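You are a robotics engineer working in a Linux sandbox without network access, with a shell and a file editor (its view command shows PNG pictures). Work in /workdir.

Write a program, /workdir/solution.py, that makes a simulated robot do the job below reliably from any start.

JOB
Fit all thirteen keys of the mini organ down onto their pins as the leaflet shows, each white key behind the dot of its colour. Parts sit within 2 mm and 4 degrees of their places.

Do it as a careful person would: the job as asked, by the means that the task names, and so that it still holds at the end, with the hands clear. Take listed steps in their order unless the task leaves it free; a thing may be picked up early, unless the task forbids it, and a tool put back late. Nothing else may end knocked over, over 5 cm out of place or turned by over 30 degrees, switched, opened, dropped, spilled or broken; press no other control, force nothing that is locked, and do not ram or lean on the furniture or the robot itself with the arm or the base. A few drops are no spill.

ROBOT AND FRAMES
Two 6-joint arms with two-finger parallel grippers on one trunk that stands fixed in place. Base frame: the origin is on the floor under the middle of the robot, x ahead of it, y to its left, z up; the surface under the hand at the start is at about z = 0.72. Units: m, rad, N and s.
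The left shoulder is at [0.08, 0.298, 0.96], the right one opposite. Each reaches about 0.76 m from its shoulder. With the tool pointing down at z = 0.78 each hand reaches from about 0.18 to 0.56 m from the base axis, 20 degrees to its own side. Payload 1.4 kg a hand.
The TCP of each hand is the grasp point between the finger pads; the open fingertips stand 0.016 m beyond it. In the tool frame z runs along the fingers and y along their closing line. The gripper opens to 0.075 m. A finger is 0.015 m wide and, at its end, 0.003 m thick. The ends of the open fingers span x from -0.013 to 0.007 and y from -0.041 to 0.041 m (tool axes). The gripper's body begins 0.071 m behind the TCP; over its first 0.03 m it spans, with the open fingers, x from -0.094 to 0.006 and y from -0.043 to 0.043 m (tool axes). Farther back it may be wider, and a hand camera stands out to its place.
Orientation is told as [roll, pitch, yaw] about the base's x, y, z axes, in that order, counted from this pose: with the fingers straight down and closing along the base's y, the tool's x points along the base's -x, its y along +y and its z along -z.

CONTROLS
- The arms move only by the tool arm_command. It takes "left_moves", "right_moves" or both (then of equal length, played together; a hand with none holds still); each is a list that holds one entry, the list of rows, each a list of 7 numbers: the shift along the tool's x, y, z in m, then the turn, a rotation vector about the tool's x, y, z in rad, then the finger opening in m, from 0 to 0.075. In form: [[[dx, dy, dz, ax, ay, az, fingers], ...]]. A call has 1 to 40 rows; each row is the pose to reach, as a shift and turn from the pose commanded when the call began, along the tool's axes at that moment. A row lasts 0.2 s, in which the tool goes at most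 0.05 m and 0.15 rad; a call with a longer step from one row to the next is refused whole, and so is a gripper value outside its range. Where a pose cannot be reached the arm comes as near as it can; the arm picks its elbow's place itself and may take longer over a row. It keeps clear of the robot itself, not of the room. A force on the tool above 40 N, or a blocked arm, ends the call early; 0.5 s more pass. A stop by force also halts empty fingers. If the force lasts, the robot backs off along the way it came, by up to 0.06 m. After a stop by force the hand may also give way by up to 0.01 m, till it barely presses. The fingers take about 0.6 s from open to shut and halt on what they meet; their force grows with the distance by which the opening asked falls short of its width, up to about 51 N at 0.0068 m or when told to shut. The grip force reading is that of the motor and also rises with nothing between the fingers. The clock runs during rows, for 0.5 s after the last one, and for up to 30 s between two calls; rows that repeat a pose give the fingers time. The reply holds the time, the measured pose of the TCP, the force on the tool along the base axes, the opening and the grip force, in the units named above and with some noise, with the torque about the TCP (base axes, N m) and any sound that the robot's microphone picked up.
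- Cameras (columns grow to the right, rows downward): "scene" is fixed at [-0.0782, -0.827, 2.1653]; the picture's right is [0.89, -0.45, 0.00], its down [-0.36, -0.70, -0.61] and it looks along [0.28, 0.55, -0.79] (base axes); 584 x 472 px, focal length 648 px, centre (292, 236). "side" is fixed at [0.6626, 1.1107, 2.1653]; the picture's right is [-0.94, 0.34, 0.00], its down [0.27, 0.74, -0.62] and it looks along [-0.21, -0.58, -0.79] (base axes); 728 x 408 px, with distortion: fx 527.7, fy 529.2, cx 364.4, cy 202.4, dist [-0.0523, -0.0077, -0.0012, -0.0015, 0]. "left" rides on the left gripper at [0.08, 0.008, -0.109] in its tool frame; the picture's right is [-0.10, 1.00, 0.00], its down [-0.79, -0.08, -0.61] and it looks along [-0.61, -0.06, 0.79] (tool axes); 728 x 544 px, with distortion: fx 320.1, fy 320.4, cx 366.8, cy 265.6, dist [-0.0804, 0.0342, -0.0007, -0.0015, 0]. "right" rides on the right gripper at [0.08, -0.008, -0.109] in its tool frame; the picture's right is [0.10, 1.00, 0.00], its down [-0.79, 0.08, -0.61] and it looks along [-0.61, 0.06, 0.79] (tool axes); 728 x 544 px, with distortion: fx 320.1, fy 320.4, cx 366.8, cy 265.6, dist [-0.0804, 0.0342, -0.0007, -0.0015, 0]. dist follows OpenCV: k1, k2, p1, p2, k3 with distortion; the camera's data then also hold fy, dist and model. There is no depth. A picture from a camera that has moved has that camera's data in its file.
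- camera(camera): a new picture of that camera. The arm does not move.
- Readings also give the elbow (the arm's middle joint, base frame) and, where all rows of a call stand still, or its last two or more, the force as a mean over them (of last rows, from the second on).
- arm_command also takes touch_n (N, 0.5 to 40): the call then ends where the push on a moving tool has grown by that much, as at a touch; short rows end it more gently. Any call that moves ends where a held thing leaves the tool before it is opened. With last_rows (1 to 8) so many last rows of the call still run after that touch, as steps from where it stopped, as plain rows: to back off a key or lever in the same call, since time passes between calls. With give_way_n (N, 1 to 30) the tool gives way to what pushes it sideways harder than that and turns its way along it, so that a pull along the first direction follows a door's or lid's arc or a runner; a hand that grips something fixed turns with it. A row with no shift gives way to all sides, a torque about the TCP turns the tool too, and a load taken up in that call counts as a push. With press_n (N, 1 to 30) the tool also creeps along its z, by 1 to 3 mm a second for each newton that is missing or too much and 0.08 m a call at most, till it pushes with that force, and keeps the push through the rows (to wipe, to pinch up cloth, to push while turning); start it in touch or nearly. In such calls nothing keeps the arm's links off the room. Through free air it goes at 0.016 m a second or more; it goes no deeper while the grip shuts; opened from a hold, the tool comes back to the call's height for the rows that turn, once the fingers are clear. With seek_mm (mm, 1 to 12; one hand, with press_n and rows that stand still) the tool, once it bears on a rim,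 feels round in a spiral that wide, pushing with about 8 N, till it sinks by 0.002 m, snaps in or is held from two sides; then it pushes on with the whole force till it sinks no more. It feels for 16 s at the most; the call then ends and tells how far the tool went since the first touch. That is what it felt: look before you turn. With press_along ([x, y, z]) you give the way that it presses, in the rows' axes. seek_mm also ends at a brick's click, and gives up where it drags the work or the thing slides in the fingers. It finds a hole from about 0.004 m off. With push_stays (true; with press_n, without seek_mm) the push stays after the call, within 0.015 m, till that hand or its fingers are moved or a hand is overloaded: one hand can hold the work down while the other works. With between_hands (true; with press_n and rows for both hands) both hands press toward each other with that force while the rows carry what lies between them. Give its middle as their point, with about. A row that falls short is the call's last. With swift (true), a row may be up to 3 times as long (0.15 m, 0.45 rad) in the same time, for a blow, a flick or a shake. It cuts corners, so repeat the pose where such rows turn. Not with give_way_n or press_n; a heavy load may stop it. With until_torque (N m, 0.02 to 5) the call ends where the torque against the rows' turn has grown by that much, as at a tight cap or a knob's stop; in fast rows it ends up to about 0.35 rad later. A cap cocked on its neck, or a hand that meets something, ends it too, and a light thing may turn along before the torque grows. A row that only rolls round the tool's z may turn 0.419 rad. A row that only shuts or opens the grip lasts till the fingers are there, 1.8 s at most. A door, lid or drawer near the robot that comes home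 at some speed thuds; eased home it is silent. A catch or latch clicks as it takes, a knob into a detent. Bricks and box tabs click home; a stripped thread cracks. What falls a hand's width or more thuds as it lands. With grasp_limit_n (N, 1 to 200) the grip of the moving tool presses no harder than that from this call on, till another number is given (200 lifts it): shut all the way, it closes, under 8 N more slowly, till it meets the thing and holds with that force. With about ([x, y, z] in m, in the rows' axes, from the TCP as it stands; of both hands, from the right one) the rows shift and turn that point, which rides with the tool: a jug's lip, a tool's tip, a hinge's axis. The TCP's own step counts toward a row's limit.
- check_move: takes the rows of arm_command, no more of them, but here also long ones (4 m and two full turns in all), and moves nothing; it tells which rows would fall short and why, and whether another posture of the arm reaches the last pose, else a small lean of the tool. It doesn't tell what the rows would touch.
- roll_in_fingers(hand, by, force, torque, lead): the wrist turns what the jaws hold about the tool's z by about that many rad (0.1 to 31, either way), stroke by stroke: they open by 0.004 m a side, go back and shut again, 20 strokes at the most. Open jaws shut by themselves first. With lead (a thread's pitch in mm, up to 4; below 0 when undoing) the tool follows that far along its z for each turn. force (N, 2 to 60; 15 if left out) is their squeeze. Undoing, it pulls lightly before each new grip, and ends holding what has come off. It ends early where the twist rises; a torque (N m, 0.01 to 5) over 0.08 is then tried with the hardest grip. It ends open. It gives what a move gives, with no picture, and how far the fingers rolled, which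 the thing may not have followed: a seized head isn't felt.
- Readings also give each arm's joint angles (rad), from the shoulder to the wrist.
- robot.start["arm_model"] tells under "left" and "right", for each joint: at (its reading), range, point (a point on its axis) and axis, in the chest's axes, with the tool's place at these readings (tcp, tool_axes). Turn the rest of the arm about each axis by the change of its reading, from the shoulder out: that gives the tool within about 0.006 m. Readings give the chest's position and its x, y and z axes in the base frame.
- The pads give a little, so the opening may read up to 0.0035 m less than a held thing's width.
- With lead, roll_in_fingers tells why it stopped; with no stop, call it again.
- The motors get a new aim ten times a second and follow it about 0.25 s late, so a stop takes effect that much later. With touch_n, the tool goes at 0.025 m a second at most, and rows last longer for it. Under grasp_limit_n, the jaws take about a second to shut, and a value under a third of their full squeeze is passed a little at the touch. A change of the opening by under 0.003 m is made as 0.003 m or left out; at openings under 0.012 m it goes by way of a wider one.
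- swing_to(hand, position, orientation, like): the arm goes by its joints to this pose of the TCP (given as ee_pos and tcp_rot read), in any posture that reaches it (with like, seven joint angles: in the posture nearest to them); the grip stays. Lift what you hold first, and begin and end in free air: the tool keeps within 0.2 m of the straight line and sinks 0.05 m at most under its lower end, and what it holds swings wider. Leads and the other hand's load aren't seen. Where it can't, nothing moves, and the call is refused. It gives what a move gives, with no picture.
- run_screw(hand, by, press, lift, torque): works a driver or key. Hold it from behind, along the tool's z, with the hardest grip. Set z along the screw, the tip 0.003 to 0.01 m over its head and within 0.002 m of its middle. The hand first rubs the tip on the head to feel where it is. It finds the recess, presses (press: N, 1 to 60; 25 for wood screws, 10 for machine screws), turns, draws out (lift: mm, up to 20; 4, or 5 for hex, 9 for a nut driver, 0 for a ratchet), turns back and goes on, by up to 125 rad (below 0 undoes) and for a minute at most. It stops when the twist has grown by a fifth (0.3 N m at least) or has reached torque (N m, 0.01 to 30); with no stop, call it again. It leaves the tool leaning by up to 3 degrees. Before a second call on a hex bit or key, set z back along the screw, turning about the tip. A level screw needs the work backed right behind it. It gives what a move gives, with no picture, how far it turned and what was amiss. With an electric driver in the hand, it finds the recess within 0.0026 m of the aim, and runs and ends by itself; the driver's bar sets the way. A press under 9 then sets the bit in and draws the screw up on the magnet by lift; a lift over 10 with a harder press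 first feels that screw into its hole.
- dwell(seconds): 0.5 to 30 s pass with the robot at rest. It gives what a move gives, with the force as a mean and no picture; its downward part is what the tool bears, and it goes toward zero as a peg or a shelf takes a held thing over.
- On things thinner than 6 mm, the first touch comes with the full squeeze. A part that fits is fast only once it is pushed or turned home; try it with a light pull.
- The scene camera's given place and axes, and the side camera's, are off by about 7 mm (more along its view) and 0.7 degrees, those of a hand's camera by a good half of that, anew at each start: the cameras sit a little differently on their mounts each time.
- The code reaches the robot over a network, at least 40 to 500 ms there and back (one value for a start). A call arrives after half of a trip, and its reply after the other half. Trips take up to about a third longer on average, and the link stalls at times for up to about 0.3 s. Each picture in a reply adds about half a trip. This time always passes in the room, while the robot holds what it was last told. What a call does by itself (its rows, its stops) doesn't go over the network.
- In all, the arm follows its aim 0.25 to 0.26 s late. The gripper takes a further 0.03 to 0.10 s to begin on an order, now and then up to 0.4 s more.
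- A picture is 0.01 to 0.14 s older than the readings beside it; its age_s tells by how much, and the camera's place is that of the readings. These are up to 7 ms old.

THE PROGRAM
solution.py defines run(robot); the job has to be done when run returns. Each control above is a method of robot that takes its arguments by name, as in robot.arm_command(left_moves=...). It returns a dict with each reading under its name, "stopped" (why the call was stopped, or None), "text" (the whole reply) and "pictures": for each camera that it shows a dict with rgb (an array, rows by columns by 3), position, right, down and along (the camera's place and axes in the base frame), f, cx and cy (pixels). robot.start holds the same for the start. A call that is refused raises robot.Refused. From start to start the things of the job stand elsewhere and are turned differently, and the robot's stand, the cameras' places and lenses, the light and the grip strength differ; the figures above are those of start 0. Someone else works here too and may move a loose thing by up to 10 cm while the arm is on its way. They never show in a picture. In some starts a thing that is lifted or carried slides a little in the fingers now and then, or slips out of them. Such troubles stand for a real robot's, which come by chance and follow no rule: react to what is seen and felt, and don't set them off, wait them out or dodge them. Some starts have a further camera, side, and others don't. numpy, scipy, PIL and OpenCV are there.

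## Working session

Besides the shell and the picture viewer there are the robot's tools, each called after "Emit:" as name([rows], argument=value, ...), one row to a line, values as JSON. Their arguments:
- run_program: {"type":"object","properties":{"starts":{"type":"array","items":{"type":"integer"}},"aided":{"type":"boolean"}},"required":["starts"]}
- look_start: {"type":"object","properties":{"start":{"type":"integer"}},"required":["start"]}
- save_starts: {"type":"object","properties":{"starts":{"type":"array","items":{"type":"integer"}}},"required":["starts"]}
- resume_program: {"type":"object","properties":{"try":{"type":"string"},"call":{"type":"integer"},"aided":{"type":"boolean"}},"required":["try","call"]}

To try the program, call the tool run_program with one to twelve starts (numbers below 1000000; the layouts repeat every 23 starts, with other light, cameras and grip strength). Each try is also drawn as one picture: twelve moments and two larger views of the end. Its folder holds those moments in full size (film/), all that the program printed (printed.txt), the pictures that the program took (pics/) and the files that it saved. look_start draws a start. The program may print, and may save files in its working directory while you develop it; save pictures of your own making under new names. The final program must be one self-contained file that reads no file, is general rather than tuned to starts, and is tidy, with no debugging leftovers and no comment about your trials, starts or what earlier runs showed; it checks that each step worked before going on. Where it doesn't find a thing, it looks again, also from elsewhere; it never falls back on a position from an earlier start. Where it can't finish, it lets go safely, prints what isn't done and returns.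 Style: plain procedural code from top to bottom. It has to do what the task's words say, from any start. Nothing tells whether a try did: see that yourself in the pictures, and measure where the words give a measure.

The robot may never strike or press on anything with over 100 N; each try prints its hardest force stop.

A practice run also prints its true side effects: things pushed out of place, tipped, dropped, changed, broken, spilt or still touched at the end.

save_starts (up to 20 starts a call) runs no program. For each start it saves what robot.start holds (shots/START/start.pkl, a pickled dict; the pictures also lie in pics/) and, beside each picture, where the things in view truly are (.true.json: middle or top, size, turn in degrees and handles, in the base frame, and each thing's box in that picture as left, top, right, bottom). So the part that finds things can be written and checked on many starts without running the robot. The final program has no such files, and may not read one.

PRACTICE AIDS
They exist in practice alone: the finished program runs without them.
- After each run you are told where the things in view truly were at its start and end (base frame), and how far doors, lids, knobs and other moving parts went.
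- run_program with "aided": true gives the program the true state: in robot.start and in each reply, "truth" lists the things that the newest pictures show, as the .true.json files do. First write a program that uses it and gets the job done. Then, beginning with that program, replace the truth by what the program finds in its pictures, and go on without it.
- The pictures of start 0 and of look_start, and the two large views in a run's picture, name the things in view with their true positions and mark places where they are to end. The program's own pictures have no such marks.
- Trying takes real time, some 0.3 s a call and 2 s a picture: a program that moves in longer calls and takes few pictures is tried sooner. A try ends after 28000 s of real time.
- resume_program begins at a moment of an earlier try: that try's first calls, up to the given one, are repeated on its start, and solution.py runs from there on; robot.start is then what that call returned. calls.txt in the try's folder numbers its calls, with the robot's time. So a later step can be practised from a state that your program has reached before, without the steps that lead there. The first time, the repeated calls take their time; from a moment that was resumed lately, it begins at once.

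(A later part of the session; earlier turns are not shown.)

View /workdir/runs/043_start202/film.png

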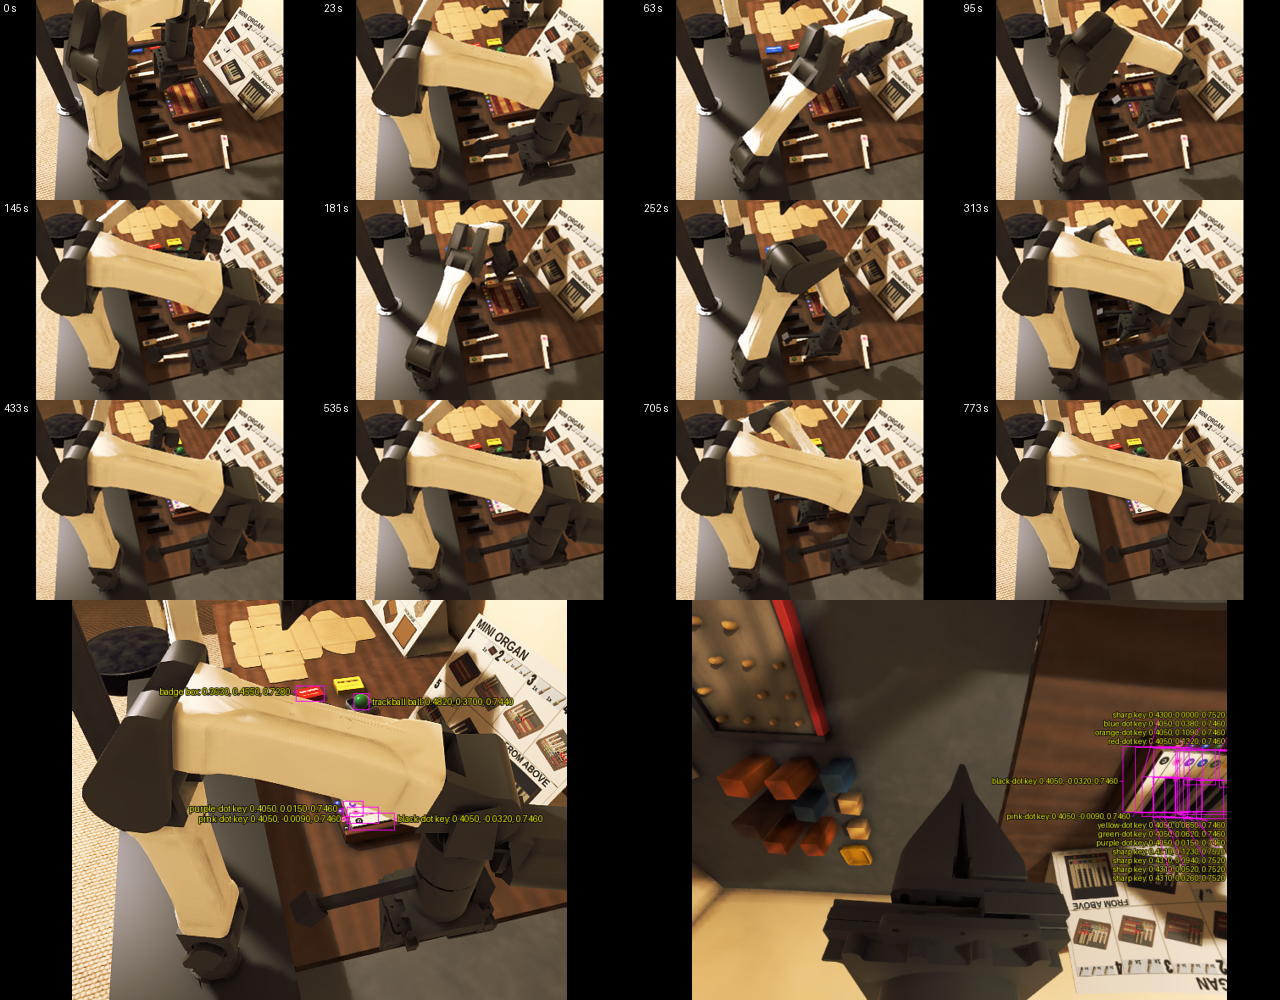

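```bash
cd /workdir && sed -n 1,480p solution.py
```

```text
"""Fit the thirteen keys of the mini organ onto their pins.

The hand cameras do all the measuring: edge models of the frame and the keys are fitted to their
pictures. The frame also serves to calibrate each arm. Each key is then taken by the top of its
sides, brought over its pins under the eye of the camera, lowered, let go and pressed home.

Poses are 4 x 4 matrices in the base frame. A key's x runs from its front to its rear, the frame's
x from its row of dots to its back; both have y to the left and the origin under their middle.
"""
import cv2
import numpy as np
from scipy.optimize import least_squares
from scipy.spatial.transform import Rotation

MM = 0.001
DEG = np.pi / 180
DESK = 0.72
RANDOM = np.random.default_rng(0)


class Trouble(Exception):
    """A step did not work out."""


# ---------------------------------------------------------------- poses

def pose(rotation, position):
    T = np.eye(4)
    T[:3, :3], T[:3, 3] = rotation, position
    return T


def inverse(T):
    return pose(T[:3, :3].T, -T[:3, :3].T @ T[:3, 3])


def mapped(T, points):
    return np.asarray(points) @ T[:3, :3].T + T[:3, 3]


def turn(vector):
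    return cv2.Rodrigues(np.asarray(vector, float))[0]


def twist(v):
    """Pose from a shift and a rotation vector."""
    return pose(turn(v[3:]), v[:3])


def untwist(T):
    return np.r_[T[:3, 3], Rotation.from_matrix(T[:3, :3]).as_rotvec()]


def shift(x=0.0, y=0.0, z=0.0):
    return pose(np.eye(3), [x, y, z])


def on_desk(x, y, yaw):
    return pose(turn([0, 0, yaw]), [x, y, DESK])


def yaw_of(T):
    return np.arctan2(T[1, 0], T[0, 0])


def tilt_of(T):
    return np.arccos(min(T[2, 2], 1.0))


def tool_pose(position, pitch=0.0, yaw=0.0, roll=0.0):
    return pose(Rotation.from_euler('xyz', [roll, pitch, yaw]).as_matrix() * [-1, 1, -1], position)


def tool_angles(T):
    """Roll, pitch and yaw of a tool pose."""
    return Rotation.from_matrix(T[:3, :3] * [-1, 1, -1]).as_euler('xyz')


def spread(x, y, z, roll, pitch, yaw):
    """Uncertainty of a pose along and about its own axes, from mm and degrees."""
    return np.array([x * MM, y * MM, z * MM, roll * DEG, pitch * DEG, yaw * DEG])


def nearest_rotation(axes):
    u, _, vt = np.linalg.svd(np.array(axes, float).T)
    return u @ vt


# ---------------------------------------------------------------- arms

JOINTS = [0, 1, 3, 4, 5, 6]
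ELBOW_BENT, ELBOW_EASY = 0.5, 0.85
# Front and top of the shelf that carries the arms, and how far they keep cameras and grippers from it.
SHELF_FRONT, SHELF_TOP, SHELF_BERTH = 0.168, 0.838, 0.029
GRIPPER_CORNERS = [(x, y, -0.048) for x in (-0.010, -0.075) for y in (-0.038, 0.038)]
# How far friction keeps each motor behind its aim, and how far its gears let the arm lag behind the motor.
FRICTION = np.array([2.4, 6.0, 3.2, 3.2, 2.6, 2.6]) / 1000
BACKLASH = np.array([2.5, 0, 0, 0, 0, 0]) / 1000


def make_hand(robot, name):
    model = robot.start['arm_model'][name]
    chest = np.array(robot.start['chest position'])
    axes = np.array(model['axis'])[JOINTS]
    hand = dict(robot=robot, name=name, side=1 if name == 'left' else -1,
                zero=np.array(model['at'])[JOINTS], limits=np.array(model['range'])[JOINTS],
                pivots=np.array(model['point'])[JOINTS] + chest,
                axes=axes / np.linalg.norm(axes, axis=1)[:, None],
                home=pose(nearest_rotation(model['tool_axes']), model['tcp'] + chest),
                error=np.zeros(18), berth=SHELF_BERTH, opening=0.075, key=None, grip=None, parked=False, partner=None)
    hand['q'] = hand['zero']
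    note_reading(hand, robot.start)
    hand['aim'], hand['slack'] = hand['motors'], np.zeros(6)
    hand['mount'] = inverse(chain_pose(hand, hand['motors'])[0]) @ given_camera_pose(robot.start['pictures'][name])
    hand['tip'] = inverse(hand['mount']) @ shift(5 * MM, 0, 16 * MM)
    return hand


def given_camera_pose(picture):
    return pose(nearest_rotation([picture['right'], picture['down'], picture['along']]), picture['position'])


def chain_pose(hand, q):
    """Tool pose at these joint angles, and its Jacobian."""
    T, axes, pivots = np.eye(4), [], []
    for axis, pivot, angle in zip(hand['axes'], hand['pivots'], q - hand['zero']):
        axes.append(T[:3, :3] @ axis)
        pivots.append(mapped(T, pivot))
        R = turn(axis * angle)
        T = T @ pose(R, pivot - R @ pivot)
    T = T @ hand['home']
    return T, np.vstack([np.cross(axes, T[:3, 3] - pivots).T, np.transpose(axes)])


def solve_joints(hand, goal, q, margin):
    """Joint angles that come nearest to a tool pose, and how far they miss it."""
    weight = np.array([1, 1, 1, 0.2, 0.2, 0.2])
    for _ in range(30):
        T, J = chain_pose(hand, q)
        miss = weight * np.r_[goal[:3, 3] - T[:3, 3], untwist(goal @ inverse(T))[3:]]
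        if np.linalg.norm(miss) < 1e-5:
            break
        J = J * weight[:, None]
        step = np.linalg.solve(J.T @ J + 1e-5 * np.eye(6), J.T @ miss)
        q = np.clip(q + step * min(1, 0.5 / np.abs(step).max()),
                    hand['limits'][:, 0] + margin, hand['limits'][:, 1] - margin)
    return q, np.linalg.norm(miss)


def note_tool_pose(hand, T, guess):
    """Keep the angles of the motors, and those of the joints that they drive."""
    hand['motors'] = solve_joints(hand, T, guess, -0.1)[0]
    hand['q'] = np.clip(hand['q'], hand['motors'] - BACKLASH, hand['motors'] + BACKLASH)


def note_reading(hand, reply):
    name = hand['name']
    roll, pitch, yaw = reply[name + '_tcp_rot']
    angles = np.array(reply[name + '_joint angles'])[JOINTS]
    note_tool_pose(hand, tool_pose(reply[name + '_ee_pos'], pitch, yaw, roll), angles)
    hand['gap'] = reply[name + '_finger_gap']


def camera_pose(hand, q, error):
    """Where the camera truly is, given the errors of the arm's base, joints and camera mount."""
    return twist(error[:6]) @ chain_pose(hand, q + error[6:12])[0] @ hand['mount'] @ twist(error[12:])


def tip_pose(hand):
    """True pose of the fingertips: tool axes, at the corner of the pads that faces the camera."""
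    return camera_pose(hand, hand['q'], hand['error']) @ hand['tip']


def joints_for(hand, goal, margin=0.0):
    """Joint readings that bring the fingertips to a pose, or None if it is out of reach."""
    error = hand['error']
    tool = inverse(twist(error[:6])) @ goal @ inverse(hand['mount'] @ twist(error[12:]) @ hand['tip'])
    q, miss = solve_joints(hand, tool, hand['zero'], -0.1)
    q = q - error[6:12]
    inside = np.all((q > hand['limits'][:, 0] + margin) & (q < hand['limits'][:, 1] - margin))
    return q if miss < 1e-4 and inside and q[2] > ELBOW_BENT + margin else None


def clears_shelf(hand, q):
    corners = mapped(chain_pose(hand, q)[0], [hand['mount'][:3, 3], *GRIPPER_CORNERS])
    return np.all((corners[:, 0] > SHELF_FRONT + hand['berth']) | (corners[:, 2] > SHELF_TOP + hand['berth']))


def strain(hand, goal):
    """Zero for a pose in easy reach, more as the elbow straightens, and infinite out of reach."""
    q = joints_for(hand, goal, margin=0.08)
    return np.inf if q is None or not clears_shelf(hand, q) else max(0.0, ELBOW_EASY - q[2])


def reachable(hand, goal):
    return strain(hand, goal) < np.inf


def within_reach(hand, goal):
    """The pose, drawn toward the shoulder as far as it takes for the arm to get there."""
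    inward = (hand['pivots'][0] - goal[:3, 3]) * [1, 1, 0]
    for share in np.arange(0, 0.4, 0.015):
        if joints_for(hand, shift(*share * inward) @ goal, margin=0.02) is not None:
            return shift(*share * inward) @ goal
    return goal


def reset_aim(hand):
    hand['aim'], hand['slack'] = hand['motors'], np.zeros(6)


def send(hand, rows):
    """Play these rows; tells whether the arm fell short of any."""
    try:
        reply = hand['robot'].arm_command(**{hand['name'] + '_moves': [rows]})
    except hand['robot'].Refused as refusal:
        raise Trouble(f'the {hand["name"]} arm refused a move: {refusal}')
    note_reading(hand, reply)
    if reply['stopped']:
        reset_aim(hand)
        raise Trouble(reply['stopped'])
    return 'out of reach' in reply['text']


def unwound_angles(hand, T):
    """Tool angles, with the yaw counted the way round that the wrist can turn."""
    roll, pitch, yaw = tool_angles(T)
    x, y, _ = T[:3, 3] - hand['pivots'][0]
    return np.array([roll, pitch, yaw + 2 * np.pi * np.round((np.arctan2(y, x) - yaw) / (2 * np.pi))])


def straight_line(hand, start, end, step):
    first = unwound_angles(hand, start)
    way, angles = end[:3, 3] - start[:3, 3], unwound_angles(hand, end) - first
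    count = int(max(np.linalg.norm(way) / step, np.abs(angles).sum() / 0.11) + 1)
    poses = []
    for share in np.arange(1, count + 1) / count:
        roll, pitch, yaw = first + share * angles
        poses.append(tool_pose(start[:3, 3] + share * way, pitch, yaw, roll))
    return poses


def joints_along(hand, start, end, step):
    """Joint angles along the straight line between two postures.

    Where the arm cannot follow it, the line bends toward the way that the joints would take, but never downward."""
    line = straight_line(hand, chain_pose(hand, start)[0], chain_pose(hand, end)[0], step)
    postures = []
    for T, plain in zip(line, np.linspace(start, end, len(line) + 1)[1:]):
        detour = untwist(inverse(T) @ chain_pose(hand, plain)[0])
        for share in np.linspace(0, 1, 11):
            bent = T @ twist(share * detour)
            bent[2, 3] = max(bent[2, 3], T[2, 3])
            q, miss = solve_joints(hand, bent, plain, -0.02)
            if miss < 1 * MM and q[2] > min(ELBOW_BENT, plain[2]) - 0.05:
                break
        else:
            raise Trouble(f'the {hand["name"]} arm finds no way to its goal')
        postures.append(q)
    return postures


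def send_aims(hand, aims):
    """Send aims for the joints as rows, with more rows between them wherever a step would be too long."""
    steps = [hand['aim']]
    for aim in aims:
        stride = untwist(inverse(chain_pose(hand, steps[-1])[0]) @ chain_pose(hand, aim)[0])
        count = int(max(np.linalg.norm(stride[:3]) / 0.043, np.linalg.norm(stride[3:]) / 0.13) + 1)
        steps += list(np.linspace(steps[-1], aim, count + 1)[1:])
    poses = [chain_pose(hand, aim)[0] for aim in steps]
    return any([send(hand, [[*map(float, untwist(inverse(poses[first]) @ T)), float(hand['opening'])]
                            for T in poses[first + 1:first + 41]]) for first in range(0, len(poses) - 1, 40)])


def move(hand, *goals, step=0.035, opening=None, touching=False):
    """Take the fingertips through poses along straight lines, by so much a row.

    Each joint is aimed ahead by its friction and backlash. Unless the hand may be touching something,
    where it ends up corrects what its aim is taken to be. An arm that falls short keeps wider of the shelf."""
    path = [hand['q']]
    for goal in goals:
        q = joints_for(hand, goal)
        if q is None:
            raise Trouble(f'the {hand["name"]} arm cannot reach {np.round(goal[:3, 3], 3)}')
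        path += joints_along(hand, path[-1], q, step)
    if opening is not None:
        hand['opening'] = opening
    slack, expected, aims = hand['slack'], hand['motors'], []
    for before, q in zip(path, path[1:]):
        slack = np.clip(slack + 2000 * (q - before), -1, 1)
        aims.append(q + slack * (FRICTION + BACKLASH))
        expected = np.clip(expected, aims[-1] - FRICTION, aims[-1] + FRICTION)
    fell_short = send_aims(hand, aims)
    surprise = hand['motors'] - expected
    if fell_short and np.linalg.norm(tip_pose(hand)[:3, 3] - goals[-1][:3, 3]) > 6 * MM:
        reset_aim(hand)
        hand['berth'] += 5 * MM
        raise Trouble(f'the {hand["name"]} arm falls short of {np.round(goals[-1][:3, 3], 3)}')
    trust = 0 if touching else 0.4 if np.abs(surprise).max() < 0.03 else 1
    hand['aim'], hand['slack'] = aims[-1] + trust * surprise, slack


def set_fingers(hand, opening):
    hand['opening'] = opening
    send(hand, [[0.0] * 6 + [float(opening)]] * 3)


def raise_to(hand, height):
    """Straight up, if the fingertips are lower than this over the desk."""
    for _ in range(3):
        tip = tip_pose(hand)
        rise = DESK + height - tip[2, 3]
        if rise < 8 * MM:
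            return
        move(hand, within_reach(hand, shift(z=rise) @ tip), step=0.02)


def travel(hand, goal, height=0.07, opening=None):
    """Up to a safe height over the desk, across, and down to the goal."""
    if not hand['partner']['parked']:
        park(hand['partner'])
    hand['parked'] = False
    raise_to(hand, height)
    rise = max(0.0, DESK + height - goal[2, 3])
    move(hand, within_reach(hand, shift(z=rise) @ goal), opening=opening)
    if rise > 0:
        move(hand, goal, step=0.015)


def park(hand):
    raise_to(hand, 0.12)
    move(hand, tool_pose([0.27, hand['side'] * 0.38, 0.97]))
    hand['parked'] = True


# ---------------------------------------------------------------- shapes, in mm

DOTS = [('red', (220, 55, 45)), ('orange', (255, 120, 40)), ('yellow', (250, 215, 45)), ('green', (65, 190, 55)),
        ('blue', (50, 90, 235)), ('purple', (145, 60, 200)), ('pink', (250, 120, 175)), ('black', (45, 45, 42))]
RAIL_COLOUR, IVORY = (90, 60, 45), (245, 245, 245)
KEY_PITCH = 23.5
SHARP_PLACES = [73.1, 44.4, 2.6, -23.5, -49.6]
SLOT = 14.5
FELT_TOP = 16.0
NOT_YET_SEEN = dict(pose=None, score=0.0, last_pose=None, lead=0.0, quarters=0, crowded=(), barred=(),
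                    missed=(), seated=False, home=False)

# How much more log red, green and blue there is inside an edge than outside. ANY is any change.
WHITE = (0, 0.3, 0.7)
DARK = (-0.7, -0.3, 0)
GREY = (-1, 0.5, 0.5)
SLATE = (-1, 0.3, 0.4)
FELT = (1, -1, 0)
BOARD = (-0.6, 1.5, -0.6)
ANY = (0, 0, 0)
UP = (0, 0, 1)


def edge(a, b, out, face, colour, count, trim=1.5):
    """Points along a straight edge: place, tangent, way out, normal of the face and colour step."""
    a, b = np.array(a, float), np.array(b, float)
    length = np.linalg.norm(b - a)
    along = (b - a) / length
    points = a + np.linspace(trim, length - trim, count)[:, None] * along
    return np.c_[points * MM, np.tile(np.r_[along, out, face, colour], (count, 1))]


def ring(centre, radius, colour, count):
    a = np.arange(count) * 2 * np.pi / count
    out = np.c_[np.cos(a), np.sin(a), 0 * a]
    return np.c_[(centre + radius * out) * MM, np.cross(UP, out), out, np.tile(np.r_[UP, colour], (count, 1))]


def placed_edges(edges, T):
    directions = edges[:, 3:12].reshape(-1, 3) @ T[:3, :3].T
    return np.c_[mapped(T, edges[:, :3]), directions.reshape(-1, 9), edges[:, 12:]]


def prism(near, far, colours):
    """The edges of every face of a solid between two outlines, which run anticlockwise as seen from the far one.

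    The colours are those of the far face, of the side that closes the outline, and of all the rest."""
    faces = [far] + [[near[i - 1], near[i], far[i], far[i - 1]] for i in range(len(near))] + [near[::-1]]
    edges = []
    for index, face in enumerate(map(np.array, faces)):
        normal = np.cross(face, np.roll(face, -1, 0)).sum(0)
        for a, b in zip(face, np.roll(face, -1, 0)):
            length, area = np.linalg.norm(b - a), np.linalg.norm(normal)
            if length > 4 and area > 1:
                out = np.cross(b - a, normal) / length / area
                edges.append(edge(a, b, out, normal / area, colours[min(index, 2)], int(length / 7) + 4))
    return np.vstack(edges)


def contrast(colour, background):
    step = np.log(colour) - np.log(background)
    step -= 0.6 * step.mean()
    return step / np.linalg.norm(step)


def holes_for(pins):
    upside_down = pose(turn([np.pi, 0, 0]), [0, 0, 0])
    return placed_edges(np.vstack([ring(pin / MM, 1.8, DARK, 10) for pin in pins]), upside_down)


def box(x0, x1, y0, y1, z1):
    return np.array([[x0, y0, 0], [x1, y1, z1]]) * MM


# A key is described by its edges (those that show from above, those that show among other keys, and all
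# of them), the boxes that it fills, the places of its pins and of the grips along it, its seat in the
# frame, and how far from its true place a camera over the frame makes it seem.

def white_key(index):
    y = (3.5 - index) * KEY_PITCH
    end, neck, half, top = 67.5, -19.5, 11.25, 21.0
    left = min([half] + [s - SLOT / 2 - y for s in SHARP_PLACES if s > y])
    right = max([-half] + [s + SLOT / 2 - y for s in SHARP_PLACES if s < y])
    edges = [ring([-51.4, 0, top], 7.75, ANY, 16),
             edge((-end, half, top), (-end, -half, top), (-1, 0, 0), UP, WHITE, 4),
             edge((-end, half, 0), (-end, -half, 0), (0, 0, -1), (-1, 0, 0), WHITE, 6),
             edge((end, left, top), (end, right, top), (1, 0, 0), UP, WHITE, 6)]
    for s, tail in ((1, left), (-1, right)):
        edges += [edge((-end, s * half, top), (neck, s * half, top), (0, s, 0), UP, WHITE, 14),
                  edge((neck, tail, top), (end, tail, top), (0, s, 0), UP, WHITE, 24)]
        if abs(tail) < half:
            edges.append(edge((neck, tail, top), (neck, s * half, top), (1, 0, 0), UP, WHITE, 3, trim=1))
    plan = [(-end, -half), (neck, -half), (neck, right), (end, right),
            (end, left), (neck, left), (neck, half), (-end, half)]
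    solid = prism([(*corner, 0) for corner in plan], [(*corner, top) for corner in plan], (WHITE, WHITE, ANY))
    pins = np.array([[-45.5, 0, 0], [55.5, 0, 0]]) * MM
    dot = ring([-51.4, 0, top], 7.75, contrast(DOTS[index][1], IVORY), 24)
    return dict(name=DOTS[index][0] + '-dot key', sharp=False, index=index,
                edges=np.vstack(edges), edges_in_frame=np.vstack(edges),
                all_edges=np.vstack([dot, solid, holes_for(pins)]),
                boxes=[box(-end, neck, -half, half, top), box(neck, end, right, left, top)],
                length=2 * end * MM, height=top * MM, balance=-4 * MM, pins=pins,
                grips=np.array([-11, -45, -62, 12, 35]) * MM, grip_depth=7 * MM,
                seat=shift(-16.2 * MM, y * MM, FELT_TOP * MM), seeming=shift(-0.5 * MM, 0, 0.5 * MM), **NOT_YET_SEEN)


def sharp_key():
    end, half, body, brow, crown, top = 42.5, 6.25, 21.1, -36.6, 5.25, 32.2
    slope = (-1, 0, 0.55)
    edges = [edge((end, crown, top), (end, -crown, top), (1, 0, 0), UP, ANY, 5),
             edge((brow, crown, top), (brow, -crown, top), (-1, 0, 0), UP, ANY, 5),
             edge((-end, half, body), (-end, -half, body), (-1, 0, -1), slope, ANY, 5)]
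    for s in (1, -1):
        edges += [edge((brow, s * crown, top), (end, s * crown, top), (0, s, 0), UP, GREY, 22),
                  edge((brow, s * crown, top), (-end, s * half, body), (0, s, 0), slope, ANY, 4),
                  edge((-end, s * half, 0), (end, s * half, 0), (0, 0, -1), (0, s, 0), DARK, 16),
                  edge((s * end, half, 0), (s * end, -half, 0), (0, 0, -1), (s, 0, 0), DARK, 4),
                  edge((end, s * half, 0), (end, s * half, body), (1, 0, 0), (0, s, 0), DARK, 6),
                  edge((end, s * crown, top), (end, s * half, body), (1, 0, 0), (0, s, 0.1), DARK, 3),
                  edge((-end, s * half, 0), (-end, s * half, body), (-1, 0, 0), (0, s, 0), DARK, 6)]
    # Among the white keys it is a dark outline.
    outline = [edge((-end, half, 0), (-end, -half, 0), (0, 0, -1), (-1, 0, 0), DARK, 12), edges[0], edges[2]]
    for s in (1, -1):
        outline += [edge((brow, s * crown, top), (end, s * crown, top), (0, s, 0), UP, DARK, 24),
                    edge((brow, s * crown, top), (-end, s * half, body), (0, s, 0), slope, DARK, 6),
                    edge((-end, s * half, 0), (-end, s * half, body), (0, s, 0), (-1, 0, 0), DARK, 8)]
    side = np.array([(-end, half, 0), (end, half, 0), (end, crown, top), (brow, crown, top), (-end, half, body)])
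    creases = [edge((-end, s * half, body), (end, s * half, body), (0, 0, 1), (0, s, 0), ANY, 14) for s in (1, -1)]
    pins = np.array([[-22.5, 0, 0], [30.5, 0, 0]]) * MM
    return dict(name='sharp key', sharp=True, edges=np.vstack(edges), edges_in_frame=np.vstack(outline),
                all_edges=np.vstack([prism(side, side * [1, -1, 1], [ANY] * 3), *creases, holes_for(pins)]),
                boxes=[box(-end, end, -half, half, body), box(brow, end, -crown, crown, top)],
                length=2 * end * MM, height=top * MM, balance=0.0, pins=pins,
                grips=np.array([-4, -28, -36, 12, 25]) * MM, grip_depth=12 * MM,
                seat=None, seeming=shift(0.4 * MM, 0, -0.2 * MM), **NOT_YET_SEEN)


def upright_shape(key):
    return sharp_key() if key['sharp'] else white_key(key['index'])


def rolled_over(key, quarters):
    """Where a key's own axes are, counted from under its middle, when it lies rolled over by quarter turns."""
    R = turn([quarters * np.pi / 2, 0, 0])
    corners = np.vstack(upright_shape(key)['boxes']) @ R.T
```

```bash
cd /workdir && sed -n 481,960p solution.py
```

```text
    return pose(R, [0, -(corners[:, 1].min() + corners[:, 1].max()) / 2, -corners[:, 2].min()])


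def described(key, quarters):
    """The same key at the same place, described as a thing that has another of its faces on top."""
    shape, T = upright_shape(key), rolled_over(key, quarters)
    parts = {name: shape[name] for name in ('edges', 'boxes', 'grips', 'grip_depth')}
    if quarters:
        parts.update(edges=placed_edges(shape['all_edges'], T),
                     boxes=[np.sort(mapped(T, corners), axis=0) for corners in shape['boxes']],
                     grips=np.array([13, -32, -39, 21, -11]) * MM, grip_depth=7 * MM)
    return {**key, **parts, 'quarters': quarters, 'pose': key['pose'] @ rolled_over(key, key['quarters']) @ inverse(T)}


def section(key, x):
    """The right side, the left side and the top of a key, at a place along it."""
    x = np.clip(x, -0.49 * key['length'], 0.49 * key['length'])
    parts = np.array([corners for corners in key['boxes'] if corners[0, 0] <= x <= corners[1, 0]])
    return parts[:, 0, 1].min(), parts[:, 1, 1].max(), parts[:, 1, 2].max()


def is_fallen(key):
    """Whether a key lies other than upright on the desk."""
    return key['quarters'] > 0 or tilt_of(key['pose']) > 5 * DEG or key['pose'][2, 3] > DESK + 8 * MM


def key_frame():
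    board, rail, wall = 12.4, 22.4, 94.4

    def across(x, z, out, colour):
        return edge((x, -88, z), (x, 88, z), (out, 0, 0), UP, colour, 30)

    edges = [across(x, FELT_TOP, 1, FELT) for x in (-49.8, -3.7)]
    edges += [across(x, board, -1, (0.4, -1.0, 0)) for x in (-74.1, -24.2, 27.8)]
    edges += [across(49.5, FELT_TOP, 1, (1, -0.3, -0.3)), across(-86.4, rail, 1, (0.3, -1.0, 0))]
    for index, (_, colour) in enumerate(DOTS):
        edges.append(ring([-94.5, (3.5 - index) * KEY_PITCH, rail], 6.5, contrast(colour, RAIL_COLOUR), 12))
    for s in (1, -1):
        edges += [edge((a, s * wall, board), (b, s * wall, board), (0, s, 0), (0, -s, 0), BOARD, 6)
                  for a, b in ((-43, -25), (5, 27))]
        edges += [edge((a, s * wall, FELT_TOP), (b, s * wall, FELT_TOP), (0, s, 0), (0, -s, 0), FELT, 6)
                  for a, b in ((-74, -50), (-24, -4))]
    return dict(name='key frame', edges=np.vstack(edges), pose=None, lost=False,
                boxes=[box(-103, 103, 95, 109, 33), box(-103, 103, -109, -95, 33),
                       box(-102, -87, -95, 95, rail), box(53, 103, -95, 95, 32)])


# ---------------------------------------------------------------- fitting shapes to pictures

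FINGER_HULLS = [np.array(hull) * MM for hull in (
    [(1, -0.5, 1), (1, 4, 1), (-14, -0.5, 1), (2, -0.5, -25), (2, 6.5, -25), (-28, -0.5, -25)],
    [(2, -0.5, -25), (2, 6.5, -25), (-28, -0.5, -25), (3, -0.5, -85), (3, 23, -70), (3, 26, -85), (-60, -0.5, -75)])]
GRIPPER_BODY = np.array([(x, y, z) for x in (5, -40) for y in (-52, 52) for z in (-80, -110)]) * MM


def look(hand):
    """A new picture from the hand's camera."""
    picture = hand['robot'].camera(camera=hand['name'])['pictures'][hand['name']]
    note_tool_pose(hand, given_camera_pose(picture) @ inverse(hand['mount']), hand['motors'])
    return make_view(hand, picture)


def make_view(hand, picture):
    view = dict(q=hand['q'], pose=camera_pose(hand, hand['q'], hand['error']),
                image=cv2.GaussianBlur(picture['rgb'].astype(np.float32), (0, 0), 0.7),
                lens=np.array([[picture['f'], 0, picture['cx'] - 0.5],
                               [0, picture.get('fy', picture['f']), picture['cy'] - 0.5], [0, 0, 1]]),
                distortion=np.array(picture.get('dist', [0] * 5), float))
    clear = cv2.copyMakeBorder(past_shelf(hand, view)[5:-5, 5:-5], 5, 5, 5, 5, cv2.BORDER_CONSTANT)
    fingers = [(hull + [0, hand['gap'] / 2, 0]) * [1, s, 1] for hull in FINGER_HULLS for s in (1, -1)]
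    for part in fingers + [GRIPPER_BODY]:
        corners = project(view, mapped(hand['tip'], part)).astype(np.int32)
        cv2.fillConvexPoly(clear, cv2.convexHull(corners), 0)
    view['clear'] = clear
    return view


def past_shelf(hand, view):
    """Mask of the pixels that look past the robot's own shelf."""
    height, width = view['image'].shape[:2]
    grid = np.stack(np.meshgrid(np.arange(4, width, 8), np.arange(4, height, 8)), -1)
    camera = chain_pose(hand, hand['q'])[0] @ hand['mount']
    ahead, _, up = camera[:3, :3] @ rays(view, grid).T
    over = camera[2, 3] - SHELF_TOP
    hidden = (over > 0) & (up < 0) & (ahead * over < -up * (SHELF_FRONT + 7 * MM - camera[0, 3]))
    return cv2.resize(np.uint8(~hidden).reshape(grid.shape[:2]), (width, height), interpolation=cv2.INTER_NEAREST)


def project(view, points):
    """Pixels of points given in the camera's frame."""
    depth = np.maximum(points[..., 2], 1e-3)
    x, y = np.clip(points[..., 0] / depth, -3, 3), np.clip(points[..., 1] / depth, -3, 3)
    k1, k2, p1, p2, k3 = map(float, view['distortion'])
    (fx, _, cx), (_, fy, cy) = view['lens'][:2].tolist()
    r = np.minimum(x * x + y * y, 3.0)
    scale = 1 + r * (k1 + r * (k2 + r * k3))
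    return np.stack([fx * (x * scale + 2 * p1 * x * y + p2 * (r + 2 * x * x)) + cx,
                     fy * (y * scale + p1 * (r + 2 * y * y) + 2 * p2 * x * y) + cy], -1)


def rays(view, pixels):
    flat = cv2.undistortPoints(np.array(pixels, float).reshape(-1, 1, 2), view['lens'], view['distortion'])
    out = np.c_[flat[:, 0], np.ones(len(flat))]
    return out / np.linalg.norm(out, axis=1)[:, None]


def sample(image, pixels):
    """Image values at pixels, which come as rows by columns by 2; zero outside the picture."""
    return cv2.remap(image, pixels.astype(np.float32), None, cv2.INTER_LINEAR)


def in_picture(view, points):
    """Which points, given in the camera's frame, the picture shows free of the gripper."""
    u, v = np.clip(project(view, points).round(), 0, np.array(view['clear'].shape[::-1]) - 1).astype(int).T
    return (points[:, 2] > 0.02) & (view['clear'][v, u] > 0)


def unhidden(view, points, solids):
    """Which points have none of these boxes between them and the camera."""
    camera, seen = view['pose'][:3, 3], np.ones(len(points), bool)
    distance = np.linalg.norm(points - camera, axis=1)
    for place, corners in solids:
        ray = (points - camera) @ place[:3, :3] + 1e-9
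        a, b = (corners - mapped(inverse(place), camera))[:, None] / ray
        enter, leave = np.minimum(a, b).max(1), np.maximum(a, b).min(1)
        seen &= ~((enter < leave) & (leave > 0) & (enter < 1 - 3 * MM / distance))
    return seen


def visible(view, edges, T, solids):
    """Which edge points face the camera and are hidden neither by the gripper nor by a solid."""
    local = placed_edges(edges, inverse(view['pose']) @ T)
    points = local[:, :3]
    facing = (local[:, 9:12] * points).sum(1) < -0.05 * np.linalg.norm(points, axis=1)
    return facing & in_picture(view, points) & unhidden(view, mapped(T, edges[:, :3]), solids)


def colour_step(step, colours):
    """Size of a step in log colour, of the kind that each edge expects."""
    return np.where(np.any(colours, axis=-1), (step * colours).sum(-1), 0.6 * np.linalg.norm(step, axis=-1))


def find_edges(view, pixels, normals, colours, reach):
    """The picture's edge near each model point: its offset in pixels, its strength and its glare."""
    k = np.arange(-reach - 3, reach + 4)
    line = pixels[:, None] + k[:, None] * normals[:, None]
    aside = 1.2 * normals[:, None, ::-1] * [1, -1]
    profile = sum(sample(view['image'], line + s * aside) for s in (-1, 0, 1)) / 3
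    logs = np.log(profile + 6)
    step = colour_step(logs[:, :-2] - logs[:, 2:], colours[:, None])
    inner = step[:, 2:-2]
    merit = np.sqrt(np.maximum(inner, 0)) * (inner >= step[:, 1:-3]) * (inner >= step[:, 3:-1])
    merit *= np.exp(-0.5 * (k[3:-3] / reach) ** 2)
    best, rows = merit.argmax(1) + 3, np.arange(len(pixels))
    window = profile[rows[:, None], best[:, None] + np.arange(-3, 4)]
    rise = window[:, 1] - window[:, 5]
    slope = np.maximum(((window[:, :-1] - window[:, 1:]) * rise[:, None]).sum(2), 0) ** 2
    offset = k[best] + slope @ (np.arange(6) - 2.5) / (slope.sum(1) + 1e-9)
    glare = ((window[:, 0] / 255) ** 4 - (window[:, 6] / 255) ** 4).mean(1)
    return offset, np.where(merit.max(1) > 0, step[rows, best - 1], 0), glare


def fit(view, edges, expected, leeway, solids=(), start=None, reaches=(5, 3, 2, 2)):
    """Pose that best lays the edges on the picture, with a pull toward the expected pose.

    Also tells what share of the visible edge points found an edge, how many those are, and how
    firmly the picture fixes the pose."""
    T = expected if start is None else start
    for reach in reaches:
        used = edges[visible(view, edges, T, solids)]
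        if len(used) < 12:
            return dict(pose=T, support=0.0, count=0, firmness=np.zeros((6, 6)))
        to_camera = inverse(view['pose']) @ T
        pixels = project(view, mapped(to_camera, used[:, :3]))
        nudged = [project(view, mapped(to_camera, used[:, :3] + nudge)) for nudge in np.eye(3) * 1e-6]
        flow = (np.stack(nudged, 2) - pixels[..., None]) / 1e-6
        normals = np.einsum('nij,nj->ni', flow, used[:, 3:6])[:, ::-1] * [1, -1]
        normals *= np.sign(np.einsum('ni,nij,nj->n', normals, flow, used[:, 6:9]))[:, None]
        normals /= np.linalg.norm(normals, axis=1)[:, None] + 1e-12
        offset, strength, glare = find_edges(view, pixels, normals, used[:, 12:], reach)
        gain = np.einsum('ni,nij->nj', normals, flow)
        # The seventh unknown is how far overexposed white bleeds over its edges.
        J = np.c_[gain, np.cross(used[:, :3], gain), glare]
        pull, drift = 1 / np.r_[leeway, 0.4] ** 2, np.r_[untwist(inverse(expected) @ T), -0.25]
        change = np.r_[np.zeros(6), 0.25]
        for _ in range(4):
            miss = offset - J @ change
            weight = 2 * np.minimum(strength / 0.3, 1) * (strength > 0.08) / (1 + (miss / (0.3 * reach)) ** 2) ** 2
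            firmness = (J.T * weight) @ J
            change = np.linalg.solve(firmness + np.diag(pull), (J.T * weight) @ offset - pull * drift)
        T = T @ twist(change[:6])
    found = (np.abs(offset - J @ change) < 1) & (strength > 0.08)
    return dict(pose=T, support=found.mean(), count=int(found.sum()), firmness=firmness[:6, :6])


def merit_of(result):
    return result['count'] * result['support']


def rate(view, edges, poses, width):
    """Rough score of many poses at once: the mean colour step across the edges, within this width."""
    poses = (inverse(view['pose']) @ poses).astype(np.float32)
    edges = edges.astype(np.float32)
    if 'logs' not in view:
        view['logs'] = np.dstack([np.log(cv2.GaussianBlur(view['image'], (0, 0), 0.8) + 6), view['clear']])
    scores = [np.zeros(0)]
    for part in (poses[first:first + 4000] for first in range(0, len(poses), 4000)):
        back = part[:, :3, :3].transpose(0, 2, 1)
        points, out = edges[:, :3] @ back + part[:, None, :3, 3], edges[:, 6:9] @ back * np.float32(width)
        inside, outside = (sample(view['logs'], project(view, points + s * out)) for s in (-1, 1))
        seen = inside[..., 3] * outside[..., 3] * ((edges[:, 9:12] @ back * points).sum(2) < 0)
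        step = np.clip(colour_step((inside - outside)[..., :3], edges[:, 12:]), -0.3, 0.5)
        scores.append((step * seen).sum(1) / np.maximum(seen.sum(1), 0.5 * len(edges)))
    return np.concatenate(scores)


def scattered(T, leeway, count):
    """Poses strewn about a pose, itself the first."""
    changes = RANDOM.normal(size=(count, 6)) * leeway
    changes[0] = 0
    poses = np.tile(np.eye(4), (count, 1, 1))
    poses[:, :3, :3], poses[:, :3, 3] = Rotation.from_rotvec(changes[:, 3:]).as_matrix(), changes[:, :3]
    return T @ poses


def search(view, edges, expected, leeway, solids=(), tries=6):
    """Like fit, where the pose may be too far off for the nearest edges to be the right ones."""
    fits = [fit(view, edges, expected, leeway, solids)]
    used = edges[visible(view, edges, expected, solids)]
    if len(used) >= 12:
        used = used[::len(used) // 70 + 1]
        poses = scattered(expected, leeway, 800 * tries)
        for T in poses[np.argsort(-rate(view, used, poses, 4 * MM))[:tries]]:
            for share, width in ((0.4, 3 * MM), (0.15, 1.5 * MM)):
                poses = scattered(T, leeway * share, 500)
                T = poses[rate(view, used, poses, width).argmax()]
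            fits.append(fit(view, edges, expected, leeway, solids, start=T, reaches=(8, 5, 3, 2, 2)))
    return max(fits, key=merit_of)


# ---------------------------------------------------------------- calibration

ERROR_SIZE = np.r_[spread(30, 30, 5, 0.3, 0.3, 4), np.full(6, 2.5 * DEG), spread(5, 5, 5, 0.6, 0.6, 0.6)]
# Distance, pitch, yaw and roll of the looks at the frame, for the left hand.
CALIBRATION_LOOKS = [(0.20, 0.0, 0.0, 0.0), (0.11, 0.2, 0.0, 0.0), (0.12, -0.1, -0.8, 0.0), (0.22, -0.1, -0.5, -0.5),
                     (0.12, -0.2, 0.6, -0.3), (0.12, -0.55, 0.0, 0.0), (0.18, -0.5, 0.3, -0.6), (0.09, 0.0, 0.0, 0.0)]


def viewpoint(hand, target, distance, pitch=0.0, yaw=0.0, roll=0.0):
    """A pose from which the fingers point at a place, leaning as much more as the reach calls for."""
    for lean in np.arange(pitch, -1.0, -0.1):
        goal = tool_pose(target, lean, yaw, roll) @ shift(z=-distance)
        if reachable(hand, goal):
            return goal
    return None


def look_from(hand, goal, opening=None):
    """A view from this pose, or None if there is no such pose or the arm does not get there."""
    if goal is None:
        return None
    try:
        travel(hand, goal, height=0.1, opening=opening)
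    except Trouble as trouble:
        print(f'Leaving out a look: {trouble}.')
        return None
    return look(hand)


def fingertip_pixel(darker, guess):
    """End of the finger that points upward near a pixel."""
    u, v = int(guess[0]) - 40, int(guess[1]) - 40
    patch = darker[v:v + 100, u:u + 80]
    count, labels, stats, _ = cv2.connectedComponentsWithStats((patch > 0.45).astype(np.uint8))
    if count < 2:
        return None
    finger = 1 + stats[1:, cv2.CC_STAT_AREA].argmax()
    row = v + stats[finger, cv2.CC_STAT_TOP]
    column = u + int(np.nonzero(labels[row - v] == finger)[0].mean())
    end = darker[row - 3:row + 6, column - 9:column + 10]
    end = np.where(end > 0.15, end, 0)
    return column + end[3:7].sum(0) @ np.arange(-9, 10) / end[3:7].sum(), row + 5.5 - end.max(1).sum() / end.max()


def find_fingertips(hand):
    """Place the fingertips in the camera's frame, by what opening them hides of a bright background."""
    nominal = hand['tip']
    for pitch, yaw in ((-1.1, 0.0), (-1.1, -0.4), (-1.1, 0.4), (-0.7, 0.0), (-1.4, 0.0)):
        travel(hand, tool_pose([0.42, hand['side'] * 0.25, 1.15], pitch, yaw), opening=0.0)
        set_fingers(hand, 0.0)
        shut = look(hand)['image'].mean(2)
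        set_fingers(hand, 0.075)
        view = look(hand)
        darker = np.clip(1 - view['image'].mean(2) / np.maximum(shut, 1), 0, 1)
        half = nominal[:3, 1] * (hand['gap'] / 2 + 1.65 * MM)
        pixels = [fingertip_pixel(darker, project(view, nominal[:3, 3] + s * half)) for s in (1, -1)]
        if None in pixels:
            continue
        across = [np.eye(3) - np.outer(ray, ray) for ray in rays(view, pixels)]
        middle, miss = np.linalg.lstsq(np.vstack(across), np.r_[-across[0] @ half, across[1] @ half], rcond=None)[:2]
        if miss.sum() < (1.2 * MM) ** 2 and np.linalg.norm(middle - nominal[:3, 3]) < 16 * MM:
            hand['tip'] = pose(nominal[:3, :3], middle) @ shift(z=1.3 * MM)
            return
    raise Trouble(f'the {hand["name"]} camera does not show its fingertips')


def desk_poses(xs, ys, yaws):
    x, y, yaw = (a.ravel() for a in np.meshgrid(xs, ys, yaws, indexing='ij'))
    poses = np.tile(np.eye(4), (len(x), 1, 1))
    poses[:, 0, 0] = poses[:, 1, 1] = np.cos(yaw)
    poses[:, 1, 0], poses[:, 0, 1] = np.sin(yaw), -np.sin(yaw)
    poses[:, 0, 3], poses[:, 1, 3], poses[:, 2, 3] = x, y, DESK
    return poses


def peaks(poses, scores, apart, count, arm=0.0):
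    """The best poses that lie at least so far apart; a difference in heading counts as at the end of an arm."""
    chosen, scores = [], scores.copy()
    while len(chosen) < count and scores.max(initial=0) > 0:
        T = poses[scores.argmax()]
        away = np.linalg.norm(poses[:, :3, 3] - T[:3, 3], axis=1) + arm * np.abs(poses[:, :3, 0] @ T[:3, 1])
        scores[away < apart] = 0
        chosen.append(T)
    return chosen


def levelled(T):
    return on_desk(T[0, 3], T[1, 3], yaw_of(T))


def is_frame(result):
    return result['support'] > 0.6 and result['count'] > 140


def spot_frame(view, edges, poses):
    """The frame's fit, starting from the likeliest of these poses, or None if the picture does not show it."""
    starts = peaks(poses, rate(view, edges[::4], poses, 6 * MM), 0.03, 6)
    fits = [search(view, edges, T, spread(12, 18, 10, 3, 3, 3), tries=10) for T in starts]
    return max(filter(is_frame, fits), key=merit_of, default=None)


def discover_frame(hand, frame):
    """Look over the desk until the frame shows; gives the view and the fit."""
    poses = desk_poses(np.arange(0.3, 0.75, 0.006), np.arange(-0.3, 0.35, 0.012), np.arange(-32, 33, 8) * DEG)
    for x, y, pitch in ((0.36, 0.12, -0.2), (0.42, 0.0, -0.4), (0.28, 0.05, 0.0), (0.40, 0.28, -0.2)):
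        view = look_from(hand, tool_pose([x, hand['side'] * y, 0.95], pitch), opening=0.0)
        result = view and spot_frame(view, frame['edges'], poses)
        if result:
            return view, result
    raise Trouble(f'the {hand["name"]} camera does not find the key frame')


def note_sight(hand, frame, sights, view, result):
    """Add one sight of the frame and work out the arm's errors anew from all of them."""
    noise = np.linalg.inv(result['firmness'] + np.eye(6)) + np.diag(spread(0.6, 0.6, 0.6, 0.15, 0.15, 0.15) ** 2)
    sights.append((view['q'], inverse(result['pose']) @ view['pose'], np.linalg.cholesky(np.linalg.inv(noise)).T))

    def misfit(scaled):
        rows = [weight @ untwist(seen @ inverse(camera_pose(hand, q, scaled * ERROR_SIZE)) @ frame['pose'])
                for q, seen, weight in sights]
        return np.r_[np.ravel(rows), scaled]

    hand['error'] = least_squares(misfit, hand['error'] / ERROR_SIZE, loss='soft_l1', f_scale=2).x * ERROR_SIZE


def calibrate(hand, frame):
    """Look at the frame from several sides to learn how the arm's readings differ from the truth."""
    find_fingertips(hand)
    view, result = discover_frame(hand, frame)
    first = frame['pose'] is None
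    if first:
        frame['pose'] = levelled(result['pose'])
    sights = []
    note_sight(hand, frame, sights, view, result)
    for distance, pitch, yaw, roll in CALIBRATION_LOOKS:
        target = mapped(frame['pose'], [-0.03, 0, 0.02])
        view = look_from(hand, viewpoint(hand, target, distance, pitch, yaw * hand['side'], roll * hand['side']))
        if view is None:
            continue
        result = search(view, frame['edges'], frame['pose'], spread(8, 8, 6, 2, 2, 2), tries=12)
        if is_frame(result):
            note_sight(hand, frame, sights, view, result)
    if len(sights) < 4:
        raise Trouble(f'the {hand["name"]} camera saw too little of the key frame')
    if first:
        centred = levelled(inverse(twist(hand['error'][:6])) @ frame['pose'])
        hand['error'][:6] = untwist(centred @ inverse(frame['pose']) @ twist(hand['error'][:6]))
        frame['pose'] = centred


# ---------------------------------------------------------------- finding the keys

LYING = spread(4, 4, 1.5, 0.5, 0.4, 5)
TUMBLED = spread(5, 4, 6, 14, 5, 5)
CELL = 3 * MM
# By how many edge points one heading of a sharp has to lead the other.
CLEAR_LEAD = 35
# From log red, green and blue to redness, yellowness and brightness.
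SHADES = np.array([[1, 0, 1 / 3], [-1, 1, 1 / 3], [0, -1, 1 / 3]])
WHITE_KEYS = [white_key(index) for index in range(len(DOTS))]
SHARP_KEY = sharp_key()
# Places to look at, ahead of and beside the frame's middle, and how far off the fingers stay.
SURVEY_LOOKS = [(-0.17, 0.07, 0.11), (0.05, 0.24, 0.17), (-0.15, 0.25, 0.16)]
FURTHER_LOOKS = [(-0.17, 0.01, 0.10), (-0.17, 0.15, 0.11), (-0.05, 0.2, 0.12), (-0.13, 0.35, 0.13), (0.05, 0.35, 0.13),
                 (0.14, 0.2, 0.15), (-0.24, 0.25, 0.13), (-0.24, 0.08, 0.13)]
NEARBY_LOOKS = [(0.03, 0.0, 0.19), (0.03, 0.07, 0.12), (0.03, -0.07, 0.12), (0.11, 0.0, 0.13), (-0.05, 0.0, 0.13)]


def solids_but(scene, thing):
    """The boxes that make up the frame and the keys, leaving one of them out."""
    return [(other['pose'], corners) for other in [scene['frame'], *scene['keys']]
            if other is not thing and other['pose'] is not None for corners in other['boxes']]


def loose(keys):
    return [key for key in keys if not key['seated']]


def turned_round(T):
    return T @ pose(turn([0, 0, np.pi]), [0, 0, 0])


def spine(key, T, count=15):
    """Points along the middle of a key; T may be many poses."""
    along = np.linspace(-0.5, 0.5, count)[:, None] * key['length']
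    return T[..., None, :2, 3] + along * T[..., None, :2, 0]


def distances(these, those):
    """From each of these points to the nearest of those."""
    return np.linalg.norm(these[..., None, :] - those, axis=-1).min(-1)


def colour_at(view, T, places):
    """Median colour at places on a thing, given in mm; not a number where the picture shows none of them."""
    points = mapped(inverse(view['pose']) @ T, np.array(places) * MM)
    points = points[in_picture(view, points)]
    if len(points) < len(places) / 3:
        return np.full(3, np.nan)
    return np.median(sample(view['image'], project(view, points)[None])[0], axis=0) + 1


def dot_misfits(view, T):
    """How far the dot of the white key at this pose is from each of the eight colours."""
    dot = colour_at(view, T, ring([-51.4, 0, 21], 5.6, ANY, 12)[:, :3] / MM)
    white = colour_at(view, T, [(x, y, 21) for x in (-63, -40) for y in (-7, 7)])
    colours = np.array([colour for _, colour in DOTS]) / 245
    # Overexposure brightens a dot against its key, and blur makes it paler.
    looks = [pale + (1 - pale) * np.minimum(gain * colours, 256 / white)
             for gain in (1, 1.15, 1.3, 1.5)[:4 if white.max() > 230 else 2] for pale in (0, 0.1, 0.2, 0.3)]
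    return np.linalg.norm(looks - dot / white, axis=2).min(0)


def looks_black(view, T):
    """Whether the top of a sharp at this pose is dark, and greyer than the desk around it."""
    top = np.log([colour_at(view, T, [(x + d, 0, 32.2) for d in (-4, 0, 4)]) for x in (-28, -12, 4, 20, 35)])
    top = top[~np.isnan(top[:, 0])] - np.log(colour_at(view, T, ring([0, 0, 0], 62, ANY, 40)[:, :3] / MM))
    return len(top) >= 3 and 0.03 < np.sort(top @ GREY)[1] < 0.65 and top.mean(1).max() < 0.85


def open_desk(view, frame, yaws):
    """Poses on the desk around the frame that the camera is near to and has in its picture."""
    x, y = frame['pose'][:2, 3]
    poses = desk_poses(np.arange(x - 0.38, x + 0.3, 4 * MM), np.arange(y - 0.5, y + 0.5, 4 * MM), [0.0])
    points = mapped(inverse(view['pose']), poses[:, :3, 3] + [0, 0, 0.02])
    keep = (np.linalg.norm(points, axis=1) < 0.45) & in_picture(view, points)
    keep &= np.abs(mapped(inverse(frame['pose']), poses[:, :3, 3])).max(1) > 0.105
    return (poses[keep, None] @ desk_poses([0.0], [0.0], yaws) @ shift(z=-DESK)).reshape(-1, 4, 4)


def note_sighting(keys, key, view, T, quality):
    """Take this as where the key lies, unless a better sighting speaks against it."""
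    score = 1 + quality - np.linalg.norm(T[:3, 3] - view['pose'][:3, 3])
    rivals = [other for other in loose(keys) if other['pose'] is not None
              and distances(spine(key, T), spine(other, other['pose'], 40)).min() < 9 * MM]
    if key['sharp']:
        spare = [other for other in rivals if other['sharp']] or [other for other in loose(keys) if other['sharp']]
        key = min(spare, key=lambda other: other['score'])
    if all(score > other['score'] for other in rivals + [key]):
        for other in rivals:
```

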